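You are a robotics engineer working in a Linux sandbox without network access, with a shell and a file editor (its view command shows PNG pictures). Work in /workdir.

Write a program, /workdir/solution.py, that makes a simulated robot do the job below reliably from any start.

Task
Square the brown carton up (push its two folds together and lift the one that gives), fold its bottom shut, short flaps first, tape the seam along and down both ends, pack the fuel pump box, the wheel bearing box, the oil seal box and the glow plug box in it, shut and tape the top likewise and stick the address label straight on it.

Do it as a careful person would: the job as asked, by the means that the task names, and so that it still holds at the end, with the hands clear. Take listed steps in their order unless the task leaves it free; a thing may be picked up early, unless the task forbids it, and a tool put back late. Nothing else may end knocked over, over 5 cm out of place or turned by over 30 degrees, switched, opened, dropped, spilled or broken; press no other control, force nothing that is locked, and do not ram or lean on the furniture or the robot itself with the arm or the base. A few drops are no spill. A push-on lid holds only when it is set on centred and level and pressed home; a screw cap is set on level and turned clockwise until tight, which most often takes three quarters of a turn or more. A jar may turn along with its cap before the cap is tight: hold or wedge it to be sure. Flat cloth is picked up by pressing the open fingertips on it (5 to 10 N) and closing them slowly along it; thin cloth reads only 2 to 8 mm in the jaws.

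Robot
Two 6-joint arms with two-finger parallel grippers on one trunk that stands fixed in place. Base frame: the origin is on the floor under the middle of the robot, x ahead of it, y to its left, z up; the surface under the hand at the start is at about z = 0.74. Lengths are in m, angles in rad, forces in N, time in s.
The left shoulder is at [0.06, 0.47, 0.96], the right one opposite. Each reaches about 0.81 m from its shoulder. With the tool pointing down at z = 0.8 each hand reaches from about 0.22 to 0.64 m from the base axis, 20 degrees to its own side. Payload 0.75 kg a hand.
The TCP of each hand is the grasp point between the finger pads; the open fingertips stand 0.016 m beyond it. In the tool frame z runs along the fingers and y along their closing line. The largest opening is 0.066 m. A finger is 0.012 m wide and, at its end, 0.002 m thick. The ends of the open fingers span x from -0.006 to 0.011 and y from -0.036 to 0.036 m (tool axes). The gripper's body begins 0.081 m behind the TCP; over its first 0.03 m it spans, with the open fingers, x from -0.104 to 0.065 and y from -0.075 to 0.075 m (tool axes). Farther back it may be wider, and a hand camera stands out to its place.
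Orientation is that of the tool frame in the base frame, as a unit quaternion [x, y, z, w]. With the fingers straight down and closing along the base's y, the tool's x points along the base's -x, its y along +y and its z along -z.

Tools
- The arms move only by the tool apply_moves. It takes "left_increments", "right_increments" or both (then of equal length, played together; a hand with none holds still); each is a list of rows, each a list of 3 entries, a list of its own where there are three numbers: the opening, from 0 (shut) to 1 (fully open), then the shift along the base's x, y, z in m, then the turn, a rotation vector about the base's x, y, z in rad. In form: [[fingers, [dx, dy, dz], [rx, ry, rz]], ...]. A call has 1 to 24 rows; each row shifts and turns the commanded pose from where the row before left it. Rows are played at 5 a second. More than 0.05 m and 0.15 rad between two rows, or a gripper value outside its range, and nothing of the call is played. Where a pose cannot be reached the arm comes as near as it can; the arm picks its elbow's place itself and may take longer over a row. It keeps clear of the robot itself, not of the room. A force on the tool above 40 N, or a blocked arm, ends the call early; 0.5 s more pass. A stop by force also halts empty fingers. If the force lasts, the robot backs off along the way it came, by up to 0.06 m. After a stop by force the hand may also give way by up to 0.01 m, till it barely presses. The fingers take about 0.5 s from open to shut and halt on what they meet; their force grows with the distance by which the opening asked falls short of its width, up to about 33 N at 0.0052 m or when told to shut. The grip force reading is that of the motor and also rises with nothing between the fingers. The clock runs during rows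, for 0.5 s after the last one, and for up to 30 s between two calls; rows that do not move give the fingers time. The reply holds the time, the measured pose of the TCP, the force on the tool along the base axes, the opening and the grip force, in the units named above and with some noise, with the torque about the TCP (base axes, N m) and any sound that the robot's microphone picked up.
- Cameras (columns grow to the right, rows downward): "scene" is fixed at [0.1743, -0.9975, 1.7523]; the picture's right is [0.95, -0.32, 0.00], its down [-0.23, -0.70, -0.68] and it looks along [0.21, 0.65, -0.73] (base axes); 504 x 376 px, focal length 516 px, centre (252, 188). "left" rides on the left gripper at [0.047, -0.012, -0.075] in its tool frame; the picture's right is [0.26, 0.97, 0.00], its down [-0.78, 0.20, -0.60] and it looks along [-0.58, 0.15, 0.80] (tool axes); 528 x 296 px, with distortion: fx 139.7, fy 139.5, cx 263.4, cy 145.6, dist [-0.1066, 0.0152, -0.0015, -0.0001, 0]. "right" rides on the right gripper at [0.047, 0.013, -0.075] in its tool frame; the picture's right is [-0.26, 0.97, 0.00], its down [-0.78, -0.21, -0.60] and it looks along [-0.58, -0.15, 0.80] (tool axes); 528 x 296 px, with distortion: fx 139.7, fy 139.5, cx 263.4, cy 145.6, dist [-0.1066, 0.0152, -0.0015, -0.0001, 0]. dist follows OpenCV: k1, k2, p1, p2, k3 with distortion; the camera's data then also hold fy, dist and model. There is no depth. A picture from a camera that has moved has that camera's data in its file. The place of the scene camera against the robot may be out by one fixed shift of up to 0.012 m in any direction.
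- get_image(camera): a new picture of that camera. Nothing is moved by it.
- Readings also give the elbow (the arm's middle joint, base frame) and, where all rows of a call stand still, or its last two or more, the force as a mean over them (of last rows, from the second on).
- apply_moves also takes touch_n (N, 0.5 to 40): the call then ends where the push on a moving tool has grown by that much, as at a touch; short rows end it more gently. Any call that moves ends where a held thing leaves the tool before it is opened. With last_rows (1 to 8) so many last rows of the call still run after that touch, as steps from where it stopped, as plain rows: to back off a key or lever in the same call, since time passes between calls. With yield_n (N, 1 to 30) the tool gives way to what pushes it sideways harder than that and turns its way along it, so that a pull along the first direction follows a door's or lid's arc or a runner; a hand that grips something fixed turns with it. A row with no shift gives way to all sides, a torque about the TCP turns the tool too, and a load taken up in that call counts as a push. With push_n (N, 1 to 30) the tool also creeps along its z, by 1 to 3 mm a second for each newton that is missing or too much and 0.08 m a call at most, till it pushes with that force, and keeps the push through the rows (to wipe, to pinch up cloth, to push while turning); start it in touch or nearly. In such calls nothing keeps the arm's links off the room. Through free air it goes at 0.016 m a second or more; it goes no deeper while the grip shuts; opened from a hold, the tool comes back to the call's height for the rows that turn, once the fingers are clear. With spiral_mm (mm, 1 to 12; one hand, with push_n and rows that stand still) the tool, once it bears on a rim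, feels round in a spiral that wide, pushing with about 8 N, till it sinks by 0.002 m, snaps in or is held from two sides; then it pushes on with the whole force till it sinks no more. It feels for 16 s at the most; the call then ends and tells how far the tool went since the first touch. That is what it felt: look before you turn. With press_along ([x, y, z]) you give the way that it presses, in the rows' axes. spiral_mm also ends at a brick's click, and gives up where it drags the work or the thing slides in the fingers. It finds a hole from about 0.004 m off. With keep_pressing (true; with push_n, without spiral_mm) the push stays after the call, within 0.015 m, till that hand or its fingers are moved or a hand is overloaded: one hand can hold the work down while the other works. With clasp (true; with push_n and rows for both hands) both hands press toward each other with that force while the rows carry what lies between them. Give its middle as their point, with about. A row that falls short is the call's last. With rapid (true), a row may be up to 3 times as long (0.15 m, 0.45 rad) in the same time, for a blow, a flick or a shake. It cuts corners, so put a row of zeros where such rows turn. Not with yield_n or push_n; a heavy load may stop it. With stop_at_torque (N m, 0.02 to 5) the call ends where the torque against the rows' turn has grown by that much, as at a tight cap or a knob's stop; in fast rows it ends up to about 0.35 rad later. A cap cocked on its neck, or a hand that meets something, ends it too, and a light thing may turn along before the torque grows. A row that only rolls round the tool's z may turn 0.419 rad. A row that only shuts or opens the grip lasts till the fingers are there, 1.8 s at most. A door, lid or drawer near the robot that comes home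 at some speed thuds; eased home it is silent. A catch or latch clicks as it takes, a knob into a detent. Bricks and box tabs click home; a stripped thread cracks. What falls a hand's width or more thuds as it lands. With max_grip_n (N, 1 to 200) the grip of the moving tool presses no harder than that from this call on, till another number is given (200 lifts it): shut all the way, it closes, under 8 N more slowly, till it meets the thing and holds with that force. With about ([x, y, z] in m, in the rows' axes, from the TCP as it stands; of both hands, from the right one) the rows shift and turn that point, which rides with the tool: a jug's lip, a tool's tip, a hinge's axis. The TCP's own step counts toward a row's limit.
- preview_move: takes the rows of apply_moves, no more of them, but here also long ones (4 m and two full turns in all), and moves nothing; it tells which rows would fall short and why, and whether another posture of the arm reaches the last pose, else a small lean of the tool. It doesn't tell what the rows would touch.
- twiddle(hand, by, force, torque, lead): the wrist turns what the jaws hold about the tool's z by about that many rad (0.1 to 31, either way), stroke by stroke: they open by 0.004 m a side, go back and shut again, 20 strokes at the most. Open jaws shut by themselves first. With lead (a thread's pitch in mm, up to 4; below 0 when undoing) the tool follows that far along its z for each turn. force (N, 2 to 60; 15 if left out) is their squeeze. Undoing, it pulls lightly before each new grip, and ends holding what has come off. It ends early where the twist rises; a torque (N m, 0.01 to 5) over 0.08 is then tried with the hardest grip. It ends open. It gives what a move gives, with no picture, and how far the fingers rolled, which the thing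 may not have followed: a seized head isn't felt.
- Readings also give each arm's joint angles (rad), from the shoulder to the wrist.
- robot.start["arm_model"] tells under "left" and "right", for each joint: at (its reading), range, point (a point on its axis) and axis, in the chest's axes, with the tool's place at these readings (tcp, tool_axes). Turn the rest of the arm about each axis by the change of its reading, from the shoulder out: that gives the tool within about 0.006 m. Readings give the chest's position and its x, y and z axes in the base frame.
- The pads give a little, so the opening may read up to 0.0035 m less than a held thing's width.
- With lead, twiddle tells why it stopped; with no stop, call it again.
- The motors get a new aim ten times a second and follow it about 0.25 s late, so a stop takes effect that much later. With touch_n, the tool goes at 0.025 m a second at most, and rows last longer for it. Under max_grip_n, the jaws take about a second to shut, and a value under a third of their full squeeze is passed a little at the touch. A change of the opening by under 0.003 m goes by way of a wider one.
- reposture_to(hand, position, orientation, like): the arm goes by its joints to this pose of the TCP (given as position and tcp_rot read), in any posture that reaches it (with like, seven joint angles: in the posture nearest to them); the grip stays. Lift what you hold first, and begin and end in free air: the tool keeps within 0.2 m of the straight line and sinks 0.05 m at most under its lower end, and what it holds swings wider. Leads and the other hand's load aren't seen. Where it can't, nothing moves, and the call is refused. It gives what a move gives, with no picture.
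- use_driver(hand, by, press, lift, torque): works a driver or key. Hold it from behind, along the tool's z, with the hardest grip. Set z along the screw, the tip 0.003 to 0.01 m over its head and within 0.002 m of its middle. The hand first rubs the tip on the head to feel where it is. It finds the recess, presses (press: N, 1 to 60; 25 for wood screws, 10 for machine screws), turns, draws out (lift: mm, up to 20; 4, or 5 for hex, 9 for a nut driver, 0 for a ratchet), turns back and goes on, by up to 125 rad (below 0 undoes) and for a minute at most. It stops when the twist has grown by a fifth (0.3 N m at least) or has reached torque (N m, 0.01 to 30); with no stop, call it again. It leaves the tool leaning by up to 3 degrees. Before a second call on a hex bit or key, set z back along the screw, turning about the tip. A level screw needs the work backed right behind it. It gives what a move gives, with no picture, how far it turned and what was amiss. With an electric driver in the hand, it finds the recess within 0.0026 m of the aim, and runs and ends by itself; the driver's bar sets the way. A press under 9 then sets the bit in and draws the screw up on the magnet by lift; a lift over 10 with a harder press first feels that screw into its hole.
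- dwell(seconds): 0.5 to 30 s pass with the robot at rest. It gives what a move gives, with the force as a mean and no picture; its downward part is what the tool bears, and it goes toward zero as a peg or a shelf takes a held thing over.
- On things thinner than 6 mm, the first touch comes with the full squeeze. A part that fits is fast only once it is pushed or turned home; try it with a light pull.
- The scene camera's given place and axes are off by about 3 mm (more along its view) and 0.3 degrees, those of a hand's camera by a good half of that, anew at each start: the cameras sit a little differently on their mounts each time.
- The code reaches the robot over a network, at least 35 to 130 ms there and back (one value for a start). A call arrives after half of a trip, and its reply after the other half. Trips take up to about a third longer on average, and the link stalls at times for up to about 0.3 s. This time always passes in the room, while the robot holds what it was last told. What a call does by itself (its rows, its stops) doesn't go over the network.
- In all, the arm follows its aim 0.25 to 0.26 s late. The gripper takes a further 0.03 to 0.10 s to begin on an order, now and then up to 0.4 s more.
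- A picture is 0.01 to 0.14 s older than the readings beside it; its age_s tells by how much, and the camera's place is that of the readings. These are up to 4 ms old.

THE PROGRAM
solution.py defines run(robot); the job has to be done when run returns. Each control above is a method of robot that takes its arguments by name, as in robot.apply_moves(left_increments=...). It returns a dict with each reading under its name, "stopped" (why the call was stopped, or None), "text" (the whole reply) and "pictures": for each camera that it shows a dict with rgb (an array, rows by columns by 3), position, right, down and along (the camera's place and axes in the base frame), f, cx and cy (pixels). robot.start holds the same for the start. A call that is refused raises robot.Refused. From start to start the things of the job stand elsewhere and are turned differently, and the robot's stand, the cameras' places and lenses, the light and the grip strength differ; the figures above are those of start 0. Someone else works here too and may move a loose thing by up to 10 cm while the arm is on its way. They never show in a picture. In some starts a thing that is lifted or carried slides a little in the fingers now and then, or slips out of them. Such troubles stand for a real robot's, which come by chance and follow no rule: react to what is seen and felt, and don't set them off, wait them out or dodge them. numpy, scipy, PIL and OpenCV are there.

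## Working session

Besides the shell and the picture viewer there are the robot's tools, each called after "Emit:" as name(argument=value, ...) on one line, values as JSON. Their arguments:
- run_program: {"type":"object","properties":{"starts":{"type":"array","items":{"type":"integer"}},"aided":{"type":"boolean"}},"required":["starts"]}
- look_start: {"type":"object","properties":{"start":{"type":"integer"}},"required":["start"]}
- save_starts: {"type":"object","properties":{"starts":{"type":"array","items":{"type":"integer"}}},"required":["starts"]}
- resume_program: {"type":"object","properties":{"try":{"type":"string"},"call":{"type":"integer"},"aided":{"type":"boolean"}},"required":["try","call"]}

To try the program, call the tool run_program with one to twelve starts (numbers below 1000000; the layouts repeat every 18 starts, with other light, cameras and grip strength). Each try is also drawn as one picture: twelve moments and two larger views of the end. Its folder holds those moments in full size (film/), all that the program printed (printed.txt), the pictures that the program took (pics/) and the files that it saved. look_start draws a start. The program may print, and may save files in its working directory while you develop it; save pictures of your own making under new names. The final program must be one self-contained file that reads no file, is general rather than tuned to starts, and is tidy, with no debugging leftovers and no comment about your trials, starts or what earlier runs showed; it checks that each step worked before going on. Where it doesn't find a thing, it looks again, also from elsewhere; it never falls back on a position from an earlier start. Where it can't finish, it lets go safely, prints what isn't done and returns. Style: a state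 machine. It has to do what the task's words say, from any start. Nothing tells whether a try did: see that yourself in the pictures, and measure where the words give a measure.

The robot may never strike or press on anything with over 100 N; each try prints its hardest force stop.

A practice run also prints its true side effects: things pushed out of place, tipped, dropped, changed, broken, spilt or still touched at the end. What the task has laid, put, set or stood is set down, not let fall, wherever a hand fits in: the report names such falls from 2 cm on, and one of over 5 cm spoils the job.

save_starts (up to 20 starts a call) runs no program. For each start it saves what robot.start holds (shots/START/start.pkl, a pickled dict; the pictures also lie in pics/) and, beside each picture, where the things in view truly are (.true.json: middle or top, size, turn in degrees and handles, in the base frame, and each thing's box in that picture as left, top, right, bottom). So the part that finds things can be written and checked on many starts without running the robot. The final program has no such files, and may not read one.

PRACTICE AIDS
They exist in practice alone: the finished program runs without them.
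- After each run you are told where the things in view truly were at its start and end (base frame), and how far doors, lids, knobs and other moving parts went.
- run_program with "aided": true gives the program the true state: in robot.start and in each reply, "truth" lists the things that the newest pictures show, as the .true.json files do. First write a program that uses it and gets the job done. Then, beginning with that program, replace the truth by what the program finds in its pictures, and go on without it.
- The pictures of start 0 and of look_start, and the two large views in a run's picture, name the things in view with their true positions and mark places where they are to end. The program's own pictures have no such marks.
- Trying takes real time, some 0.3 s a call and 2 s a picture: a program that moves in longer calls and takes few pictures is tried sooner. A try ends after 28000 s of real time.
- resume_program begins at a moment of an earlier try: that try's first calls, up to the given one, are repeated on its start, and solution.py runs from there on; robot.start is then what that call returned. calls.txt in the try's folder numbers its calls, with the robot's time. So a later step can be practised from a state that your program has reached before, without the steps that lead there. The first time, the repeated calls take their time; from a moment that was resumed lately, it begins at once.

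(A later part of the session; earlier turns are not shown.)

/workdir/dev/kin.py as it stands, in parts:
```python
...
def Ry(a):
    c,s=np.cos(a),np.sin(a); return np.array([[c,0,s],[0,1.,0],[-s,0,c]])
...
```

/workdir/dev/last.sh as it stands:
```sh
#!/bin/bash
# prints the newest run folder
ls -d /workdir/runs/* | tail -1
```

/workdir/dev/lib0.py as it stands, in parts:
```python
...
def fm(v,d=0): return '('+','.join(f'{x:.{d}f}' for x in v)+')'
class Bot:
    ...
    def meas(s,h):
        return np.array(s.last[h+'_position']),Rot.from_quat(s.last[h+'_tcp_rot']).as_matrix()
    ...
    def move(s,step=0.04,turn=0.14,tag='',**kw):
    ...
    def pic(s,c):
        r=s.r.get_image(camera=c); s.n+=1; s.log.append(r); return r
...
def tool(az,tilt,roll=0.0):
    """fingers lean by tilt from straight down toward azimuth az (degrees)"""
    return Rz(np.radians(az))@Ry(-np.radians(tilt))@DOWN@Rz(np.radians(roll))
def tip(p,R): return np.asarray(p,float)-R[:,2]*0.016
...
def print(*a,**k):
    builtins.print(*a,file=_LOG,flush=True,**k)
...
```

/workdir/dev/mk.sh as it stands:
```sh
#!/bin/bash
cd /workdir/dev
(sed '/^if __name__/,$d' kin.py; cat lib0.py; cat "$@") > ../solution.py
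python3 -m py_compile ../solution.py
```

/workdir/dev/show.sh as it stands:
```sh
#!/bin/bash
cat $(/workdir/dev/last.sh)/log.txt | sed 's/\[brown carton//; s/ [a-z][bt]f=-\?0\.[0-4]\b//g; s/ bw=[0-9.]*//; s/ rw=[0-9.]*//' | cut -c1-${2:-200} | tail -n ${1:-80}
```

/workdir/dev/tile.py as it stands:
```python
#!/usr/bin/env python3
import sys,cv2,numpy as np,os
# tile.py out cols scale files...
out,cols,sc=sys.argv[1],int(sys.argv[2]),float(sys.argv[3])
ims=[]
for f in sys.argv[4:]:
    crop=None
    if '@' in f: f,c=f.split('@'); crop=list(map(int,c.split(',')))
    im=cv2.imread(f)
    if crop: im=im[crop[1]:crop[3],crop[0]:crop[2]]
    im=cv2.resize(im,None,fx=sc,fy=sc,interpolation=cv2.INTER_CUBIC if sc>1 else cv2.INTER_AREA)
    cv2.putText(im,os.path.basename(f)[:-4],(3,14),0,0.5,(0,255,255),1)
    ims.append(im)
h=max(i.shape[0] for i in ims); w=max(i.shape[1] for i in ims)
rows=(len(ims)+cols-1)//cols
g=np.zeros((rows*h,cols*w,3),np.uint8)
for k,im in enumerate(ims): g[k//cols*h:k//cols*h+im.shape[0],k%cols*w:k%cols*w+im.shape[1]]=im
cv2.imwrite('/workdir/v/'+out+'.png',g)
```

```bash
cd /workdir; ls runs/017_start1 runs/017_start1/pics runs/021_start1/pics runs/021_start1/film | grep -v json | tr '\n' ' '; ls pics v | tr '\n' ' '; cat runs/021_start1/log.txt | cut -c1-220 | head -50
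```

```text
runs/017_start1: calls.txt film film.png log.txt pics printed.txt solution.py  runs/017_start1/pics: 000_left.png 000_right.png 000_scene.png 008_right.png 011_right.png 014_right.png 015_scene.png  runs/021_start1/film: 00_25s.png 01_31s.png 02_34s.png 03_38s.png 04_40s.png 05_42s.png 06_48s.png 07_50s.png 08_52s.png 09_55s.png 10_61s.png 11_61s.png  runs/021_start1/pics: 034_scene.png 037_scene.png 040_scene.png 042_scene.png 043_left.png 045_scene.png 048_scene.png 051_scene.png 053_scene.png 054_left.png 056_scene.png 059_scene.png 062_scene.png 064_scene.png 065_left.png pics:  v: a.png b.png card.png grid0.png grid1.png gun.png h.png out.png s0.png  #1 l at (419,-46,806) err (-5,4,-26) rot (2,2,-0) F (2,-4,-2) w 66.0 
 #2 l at (419,-17,807) err (-6,4,-24) rot (2,2,-0) F (2,-2,-2) w 66.0 
 #3 l at (432,-34,772) err (7,-4,21) rot (-2,-1,0) F (-5,9,22) w 65.6 
 #4 r at (509,-196,987) err (-2,-2,-16) rot (-2,2,0) F (-1,0,-4) w 20.8 
      roller (483,-207,794) T (0.01,0.21,0.02)
   C [0.44, -0.148, 0.742] -89.0
   GUN low red tape gun {'centre': [0.529, -0.205, 0.939], 'yaw': -9.0, 'tilt': 89, 'foot_top_z': [0.781, 1.096], 'handles': [[0.507, -0.206, 1.031]]}
 #6 r at (511,-195,958) err (0,-0,-6) rot (-1,1,0) F (0,-0,2) w 20.8 
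      roller (487,-202,764) T (-0.13,0.27,-0.01)
 #7 r at (513,-194,957) err (2,1,2) rot (0,1,-0) F (0,-1,7) w 20.8 
      roller (490,-198,764) T (-0.17,0.40,0.04)
   C [0.44, -0.148, 0.742] -89.0
   GUN down red tape gun {'centre': [0.533, -0.202, 0.909], 'yaw': 0.0, 'tilt': 90, 'foot_top_z': [0.751, 1.066], 'handles': [[0.509, -0.204, 1.001]]}
 #9 r at (479,-196,958) err (8,-2,2) rot (1,0,-1) F (3,-0,8) w 20.8 
      roller (457,-199,764) T (-0.08,0.14,0.02)
 #10 r at (440,-197,957) err (9,-2,1) rot (1,1,-1) F (4,-0,8) w 20.8 
      roller (417,-199,763) T (0.05,0.17,0.01)
   C [0.44, -0.148, 0.742] -89.0
   GUN drag red tape gun {'centre': [0.459, -0.206, 0.909], 'yaw': -5.0, 'tilt': 89, 'foot_top_z': [0.751, 1.067], 'handles': [[0.435, -0.207, 1.001]]}
 #12 r at (432,-199,988) err (1,-4,-26) rot (-1,3,-0) F (1,0,-6) w 20.8 
      roller (401,-209,796) T (0.03,0.05,-0.04)
   C [0.44, -0.148, 0.742] -89.0
   GUN lift red tape gun {'centre': [0.45, -0.21, 0.939], 'yaw': -61.0, 'tilt': 87, 'foot_top_z': [0.783, 1.095], 'handles': [[0.43, -0.208, 1.032]]}
 #15 r at (592,-205,957) err (1,-1,-20) rot (-1,2,0) F (-5,-1,-4) w 20.8 
      roller (486,-214,793) T (0.07,-0.08,-0.02)
   C [0.44, -0.148, 0.742] -89.0
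   GUN low red tape gun {'centre': [0.591, -0.214, 0.904], 'yaw': -176.0, 'tilt': 91, 'foot_top_z': [0.738, 1.07], 'handles': [[0.611, -0.213, 0.997]]}
 #17 r at (592,-205,929) err (1,-0,-8) rot (-1,1,-0) F (1,-0,1) w 20.8 
      roller (487,-212,765) T (-0.19,0.38,0.03)
 #18 r at (592,-204,924) err (1,0,-5) rot (-0,1,-0) F (1,-0,2) w 20.8 
      roller (487,-210,760) T (-0.18,0.54,0.06)
   C [0.44, -0.148, 0.742] -89.0
   GUN down red tape gun {'centre': [0.588, -0.214, 0.871], 'yaw': -174.0, 'tilt': 90, 'foot_top_z': [0.706, 1.036], 'handles': [[0.612, -0.212, 0.963]]}
 #20 r at (552,-208,911) err (2,-3,-18) rot (-1,3,-1) F (5,-0,2) w 21.6 
      roller (442,-213,750) T (-0.07,0.72,0.06)
 #21 r at (513,-209,911) err (2,-4,-18) rot (-1,3,-1) F (4,1,0) w 21.6 
      roller (403,-215,750) T (-0.04,0.58,0.04)
   C [0.44, -0.149, 0.742] -89.0
   GUN drag red tape gun {'centre': [0.502, -0.222, 0.859], 'yaw': -173.0, 'tilt': 88, 'foot_top_z': [0.694, 1.023], 'handles': [[0.536, -0.216, 0.947]]}
 #23 r at (511,-208,957) err (1,-4,-30) rot (-1,3,-0) F (1,0,-6) w 21.2 
      roller (401,-218,796) T (0.08,-0.14,-0.04)
   C [0.44, -0.149, 0.742] -89.0
   GUN lift red tape gun {'centre': [0.501, -0.222, 0.904], 'yaw': -171.0, 'tilt': 88, 'foot_top_z': [0.739, 1.069], 'handles': [[0.534, -0.215, 0.993]]}
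 #26 r at (382,-217,956) err (1,-2,-16) rot (-1,3,-0) F (4,0,-5) w 21.2 
      roller (484,-226,790) T (0.08,0.25,0.06)
   C [0.44, -0.149, 0.742] -89.0
   GUN low red tape gun {'centre': [0.422, -0.23, 0.925], 'yaw': -7.0, 'tilt': 83, 'foot_top_z': [0.761, 1.089], 'handles': [[0.354, -0.225, 0.992]]}
 #28 r at (384,-216,932) err (3,-1,-0) rot (-0,0,-0) F (0,-1,3) w 21.2 
      roller (493,-223,770) T (-0.14,-0.20,-0.01)
 #29 r at (384,-216,925) err (3,-1,1) rot (-0,-0,0) F (-1,-1,4) w 20.8 
```

```bash
cd /workdir; python3 dev/tile.py out 2 1.8 runs/017_start1/pics/008_right.png runs/017_start1/pics/014_right.png runs/021_start1/pics/043_left.png runs/021_start1/pics/065_left.png; ls shots; ls shots/1 shots/1/pics
```

```text
0
1
10
11
12
13
14
15
16
17
2
3
4
5
6
7
8
9
shots/1:
pics
start.pkl

shots/1/pics:
000_left.json
000_left.png
000_left.true.json
000_right.json
000_right.png
000_right.true.json
000_scene.json
000_scene.png
000_scene.true.json
```

View /workdir/v/out.png

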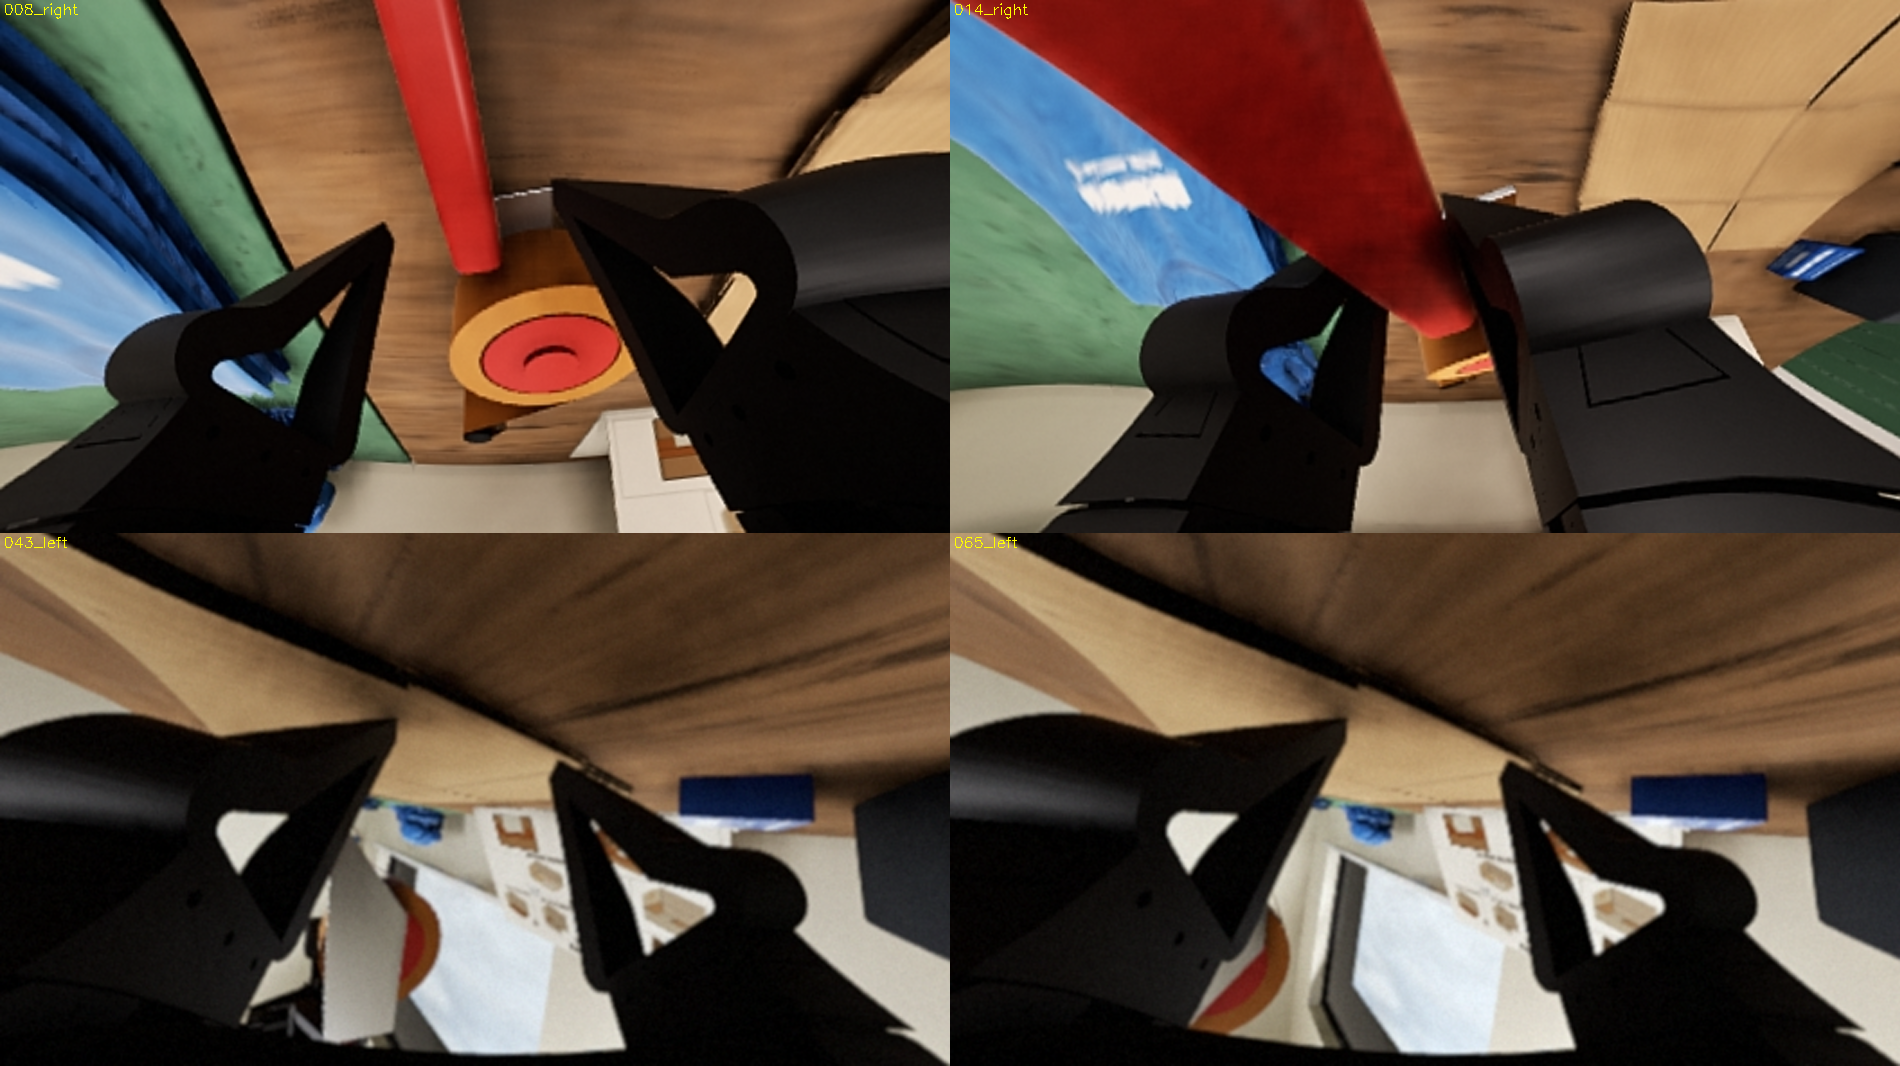

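View /workdir/v/gun.png

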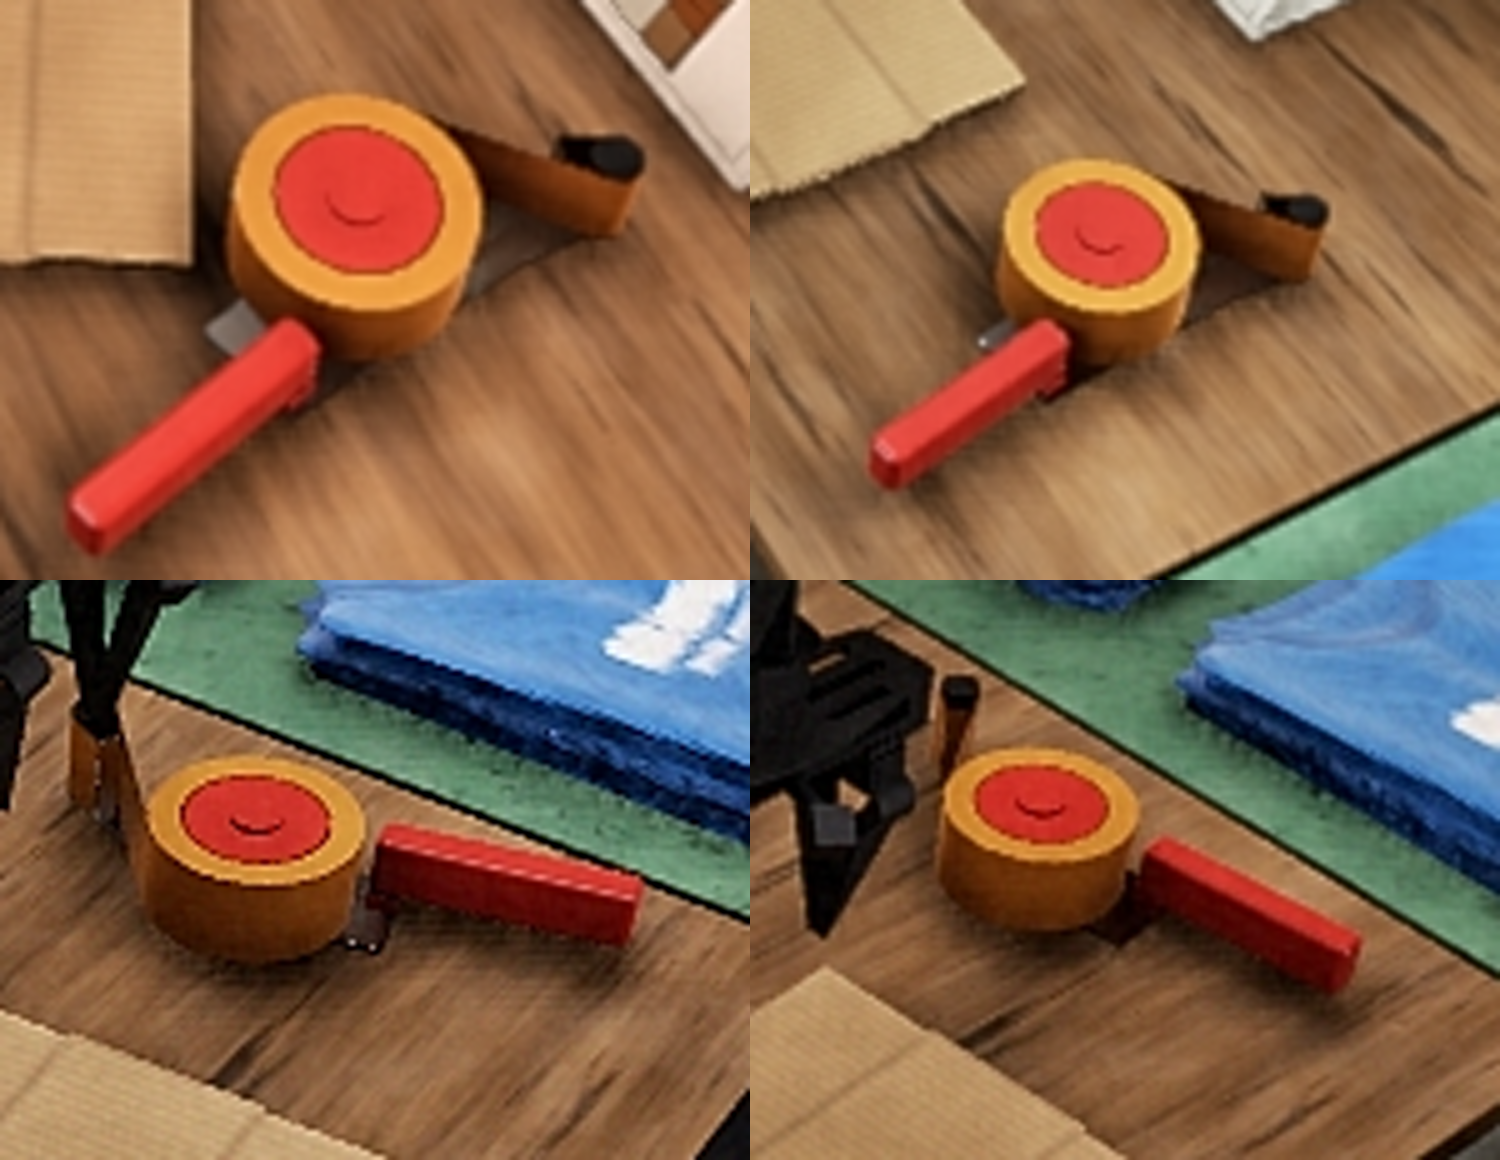

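View /workdir/v/card.png

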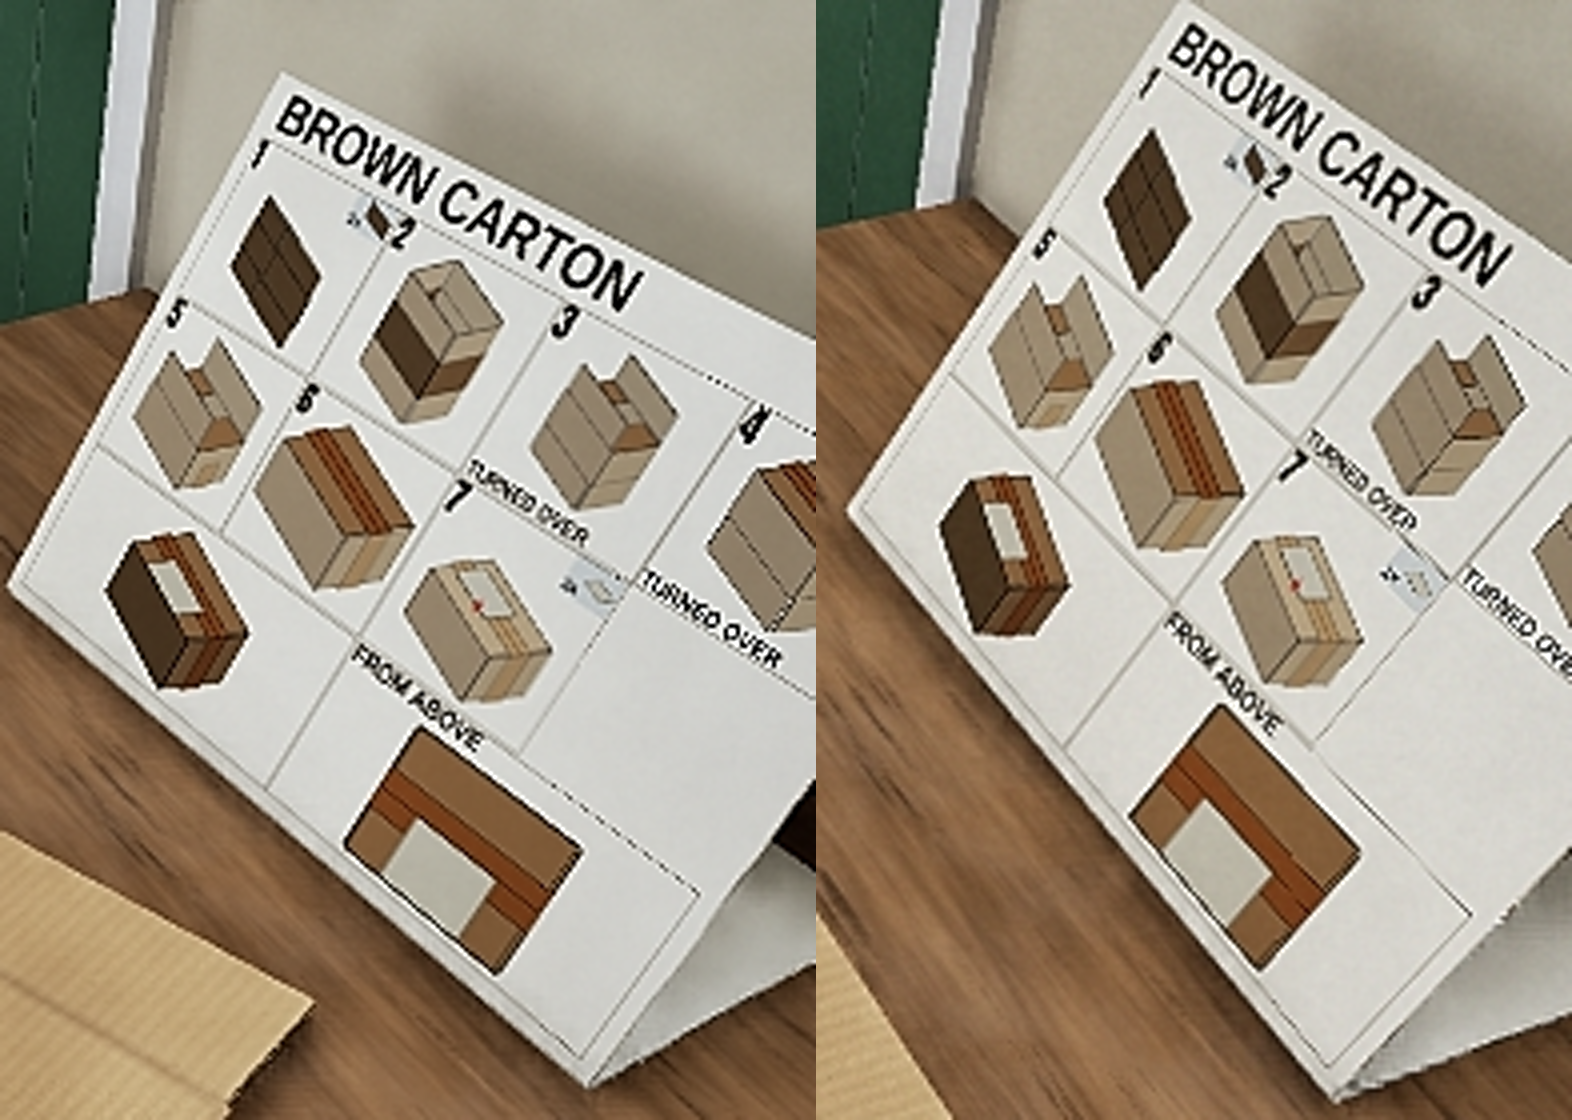

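```bash
cd /workdir; cat > dev/e8.py <<'EOF'
def gun(b,tag,cam='scene'):
    r=b.pic(cam)
    for t in r.get('truth',[]):
        if 'tape' in t['name']: print('   GUN',tag,t['name'],{k:v for k,v in t.items() if k not in('box','size','name')}); g=t
        if t['name']=='brown carton': print('   C',t['centre'],t['yaw'])
def run(robot):
    b=Bot(robot); b.grip['right']=0.0
    RL=tool(-60,45,0); RG=tool(90,62,180)
    b.cmd['right']=[np.array([0.50,-0.20,1.02]),RG]; b.cmd['left']=[tip([0.43,-0.09,0.735],RL),RL]
    off=RG.T@(np.array([0.481,-0.224,0.814])-[0.502,-0.205,1.007])
    def to(p,gam,**k):
        R=Ry(-np.radians(gam))@tool(90,66,180)
        b.move(right=(np.array(p)-R@off,R),**k); print('      roller',fm((b.meas('right')[0]+b.meas('right')[1]@off)*1000),'T',fm(b.last['right_torque'],2))
    b.move(left=(tip([0.43,-0.09,0.86],RL),)); b.move(left=(tip([0.44,-0.10,0.86],RL),))
    to([0.46,-0.17,0.86],20); b.pic('left'); gun(b,'look')
    to([0.46,-0.17,0.83],20); b.pic('left')
    b.move(left=(tip([0.43,-0.02,0.86],RL),))
    b.move(left=(tip([0.42,-0.0,0.86],RL),))
    y=-0.078
    for gam,x0,x1 in((25,0.46,0.37),(10,0.42,0.50)):
        to([x0,y,0.81],gam); gun(b,'low')
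        to([x0,y,0.77],gam,step=0.01); to([x0,y,0.755],gam); gun(b,'down'); b.pic('left')
        to([(x0+x1)/2,y,0.755],gam,step=0.006); to([x1,y,0.755],gam,step=0.006); gun(b,'drag'); b.pic('left')
        to([x1,y,0.83],gam,step=0.01); gun(b,'lift'); b.pic('left')
EOF
dev/mk.sh e8.py
```

```text
(no output)
```

Emit:
resume_program(try="019_start1", call=21, aided=true)

```text
start 1: the program ran to its end; ended at 54 s after 35 calls; force stops 0; side effects: sp gun is still touched; picture: runs/022_start1/film.png
truly, at the start (base frame, m): brown carton middle [0.425, -0.127, 0.742], turned -90.0 degrees; fuel pump box middle [0.378, 0.225, 0.76], turned -78.0 degrees; brown carton inside top [0.38, -0.127, 0.818], turned -90.0 degrees; wheel bearing box middle [0.574, 0.017, 0.752], turned 171.0 degrees; oil seal box middle [0.428, 0.103, 0.756], turned -112.0 degrees; glow plug box middle [0.301, 0.192, 0.754], turned -104.0 degrees; address label middle [0.56, 0.133, 0.815], turned -90.0 degrees; brown carton back wall middle [0.425, -0.277, 0.751], turned to 178.0 degrees (shut 90.0, open 0.0); brown carton back top flap middle [0.514, -0.277, 0.751], turned to 0.0 degrees (shut 90.0, open 0.0); brown carton back bottom flap middle [0.336, -0.277, 0.751], turned to 0.0 degrees (shut 90.0, open 0.0); brown carton front top flap middle [0.514, -0.127, 0.742], turned to 0.0 degrees (shut 90.0, open 0.0); brown carton left wall middle [0.425, -0.092, 0.748], turned to 2.0 degrees (shut 90.0, open 0.0); brown carton left top flap middle [0.51, -0.092, 0.748], turned to 0.0 degrees (shut 90.0, open 0.0); brown carton front bottom flap middle [0.336, -0.127, 0.742], turned to 0.0 degrees (shut 90.0, open 0.0); brown carton left bottom flap middle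 [0.34, -0.092, 0.748], turned to 0.0 degrees (shut 90.0, open 0.0); red tape gun middle [0.464, -0.543, 0.769], turned 10.0 degrees
truly, at the end (base frame, m): brown carton middle [0.43, -0.137, 0.742], turned -90.0 degrees; fuel pump box middle [0.378, 0.225, 0.76], turned -78.0 degrees; wheel bearing box middle [0.574, 0.017, 0.752], turned 171.0 degrees; oil seal box middle [0.428, 0.103, 0.756], turned -112.0 degrees; glow plug box middle [0.301, 0.192, 0.754], turned -104.0 degrees; address label middle [0.56, 0.133, 0.815], turned -90.0 degrees; red tape gun middle [0.511, -0.083, 0.943], turned -15.0 degrees; brown carton left wall middle [0.43, -0.102, 0.748], turned to 2.0 degrees (shut 90.0, open 0.0); brown carton left bottom flap middle [0.346, -0.102, 0.748], turned to 0.2 degrees (shut 90.0, open 0.0); brown carton left top flap middle [0.515, -0.102, 0.748], turned to 0.3 degrees (shut 90.0, open 0.0); brown carton front bottom flap middle [0.342, -0.137, 0.742], turned to 0.1 degrees (shut 90.0, open 0.0); brown carton front top flap middle [0.519, -0.137, 0.742], turned to 0.0 degrees (shut 90.0, open 0.0); label feeder middle [0.586, 0.133, 0.777], turned -90.0 degrees; brown carton back wall middle [0.43, -0.287, 0.751], turned to 178.0 degrees (shut 90.0, open 0.0); brown carton back bottom flap middle [0.342, -0.287, 0.751], turned to 0.0 degrees (shut 90.0, open 0.0); brown carton back top flap middle [0.519, -0.287, 0.751], turned to 0.0 degrees (shut 90.0, open 0.0)
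truly, parts that move: brown carton back wall turns from 90 (shut) to 0 (open) degrees: 178 at the start, 178 to 178 on the way, 178 at the end; brown carton back top flap turns from 90 (shut) to 0 (open) degrees: 0 at the start, 0 to 0 on the way, 0 at the end; brown carton back bottom flap turns from 90 (shut) to 0 (open) degrees: 0 at the start, 0 to 0 on the way, 0 at the end; brown carton front top flap turns from 90 (shut) to 0 (open) degrees: 0 at the start, 0 to 0.1 on the way, 0 at the end; brown carton left wall turns from 90 (shut) to 0 (open) degrees: 2 at the start, 2 to 2 on the way, 2 at the end; brown carton left top flap turns from 90 (shut) to 0 (open) degrees: 0 at the start, 0 to 0.3 on the way, 0.3 at the end; brown carton front bottom flap turns from 90 (shut) to 0 (open) degrees: 0 at the start, 0 to 0.1 on the way, 0.1 at the end; brown carton left bottom flap turns from 90 (shut) to 0 (open) degrees: 0 at the start, 0 to 0.3 on the way, 0.2 at the end
```

```bash
cd /workdir; dev/show.sh 70 190; ls runs/022_start1/pics | grep png | tr '\n' ' '; python3 dev/tile.py out 3 1.2 runs/022_start1/pics/*left.png runs/022_start1/pics/*scene.png
```

```text
 #1 l at (421,-71,838) err (-3,9,-34) rot (3,2,-0) F (0,-1,-2) w 66.0 
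 #2 l at (430,-85,856) err (-5,5,-15) rot (1,1,-0) F (-3,4,1) w 66.0 
 #3 r at (416,-165,1027) err (2,-1,-23) rot (-2,3,0) F (2,1,-5) w 20.8 
      roller (453,-176,835) T (0.00,0.22,-0.02)
   C [0.43, -0.137, 0.742] -90.0
   GUN look red tape gun {'centre': [0.45, -0.175, 0.987], 'yaw': -1.0, 'tilt': 87, 'foot_top_z': [0.82, 1.154], 'handles': [[0.398, -0.177, 1.067]]}
 #6 r at (413,-166,1008) err (-1,-2,-11) rot (-1,1,-0) F (0,0,-3) w 20.8 
      roller (455,-176,818) T (0.02,0.29,0.02)
 #8 l at (419,-8,848) err (-5,2,-24) rot (2,2,-0) F (2,-2,-2) w 66.0 
 #9 l at (408,10,849) err (-6,0,-23) rot (2,2,-0) F (3,-2,-2) w 66.0 
 #10 r at (394,-78,976) err (-3,-6,-19) rot (-2,2,0) F (-2,-2,-4) w 20.8 
      roller (449,-89,789) T (0.04,0.23,0.00)
   C [0.43, -0.137, 0.742] -90.0
   GUN low red tape gun {'centre': [0.431, -0.088, 0.94], 'yaw': -1.0, 'tilt': 86, 'foot_top_z': [0.774, 1.107], 'handles': [[0.373, -0.09, 1.015]]}
 #12 r at (400,-76,944) err (3,-4,-10) rot (-1,1,-0) F (1,1,-1) w 20.8 
      roller (461,-86,759) T (-0.07,0.16,-0.09)
 #13 r at (401,-74,942) err (4,-1,2) rot (0,-1,0) F (0,-1,8) w 20.8 
      roller (466,-78,758) T (-0.19,-0.33,-0.03)
   C [0.43, -0.137, 0.742] -90.0
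   GUN down red tape gun {'centre': [0.439, -0.082, 0.908], 'yaw': 3.0, 'tilt': 87, 'foot_top_z': [0.743, 1.073], 'handles': [[0.376, -0.086, 0.98]]}
 #16 r at (360,-72,940) err (8,0,1) rot (0,-1,0) F (3,2,5) w 20.8 
      roller (427,-77,757) T (0.17,-0.72,0.11)
 #17 r at (315,-73,940) err (8,-0,1) rot (0,-1,0) F (3,2,6) w 20.8 
      roller (382,-77,757) T (0.20,-0.69,0.05)
   C [0.43, -0.137, 0.742] -90.0
   GUN drag red tape gun {'centre': [0.353, -0.081, 0.908], 'yaw': 2.0, 'tilt': 87, 'foot_top_z': [0.743, 1.072], 'handles': [[0.289, -0.086, 0.978]]}
 #20 r at (308,-78,988) err (1,-6,-27) rot (-3,2,-0) F (1,-0,-7) w 20.8 
      roller (364,-93,801) T (0.09,0.24,0.04)
   C [0.43, -0.137, 0.742] -90.0
   GUN lift red tape gun {'centre': [0.345, -0.089, 0.953], 'yaw': -3.0, 'tilt': 85, 'foot_top_z': [0.786, 1.12], 'handles': [[0.286, -0.089, 1.027]]}
 #23 r at (404,-76,988) err (-3,-3,-16) rot (-1,2,-0) F (-3,-2,-3) w 20.8 
      roller (411,-86,794) T (0.07,0.14,0.00)
   C [0.43, -0.137, 0.742] -90.0
   GUN low red tape gun {'centre': [0.432, -0.085, 0.945], 'yaw': -2.0, 'tilt': 88, 'foot_top_z': [0.78, 1.109], 'handles': [[0.393, -0.086, 1.032]]}
 #25 r at (406,-73,954) err (-1,-0,-10) rot (-1,1,0) F (1,-0,0) w 20.8 
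      roller (415,-82,760) T (-0.05,0.16,0.02)
 #26 r at (409,-70,954) err (2,2,4) rot (0,0,0) F (0,0,8) w 20.8 
      roller (421,-74,759) T (-0.18,0.18,-0.02)
   C [0.43, -0.137, 0.742] -90.0
   GUN down red tape gun {'centre': [0.437, -0.08, 0.911], 'yaw': -1.0, 'tilt': 88, 'foot_top_z': [0.746, 1.076], 'handles': [[0.396, -0.082, 0.997]]}
 #29 r at (443,-67,953) err (-4,5,4) rot (1,1,1) F (-3,-1,8) w 20.8 
      roller (454,-70,759) T (-0.06,0.21,-0.07)
 #30 r at (482,-66,954) err (-5,7,4) rot (1,1,1) F (-4,-2,10) w 20.8 
      roller (493,-68,759) T (-0.05,0.23,-0.06)
   C [0.43, -0.137, 0.742] -90.0
   GUN drag red tape gun {'centre': [0.51, -0.075, 0.91], 'yaw': -3.0, 'tilt': 87, 'foot_top_z': [0.745, 1.075], 'handles': [[0.47, -0.076, 0.997]]}
 #33 r at (485,-72,986) err (-2,1,-38) rot (-2,4,0) F (1,0,-6) w 20.8 
      roller (486,-86,792) T (0.08,0.12,-0.05)
   C [0.43, -0.137, 0.742] -90.0
   GUN lift red tape gun {'centre': [0.511, -0.083, 0.943], 'yaw': -15.0, 'tilt': 86, 'foot_top_z': [0.778, 1.107], 'handles': [[0.476, -0.081, 1.031]]}
033_left.png 034_scene.png 036_left.png 040_scene.png 043_scene.png 044_left.png 047_scene.png 048_left.png 050_scene.png 051_left.png 053_scene.png 056_scene.png 057_left.png 060_scene.png 061_left.png 063_scene.png 064_left.png 
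```

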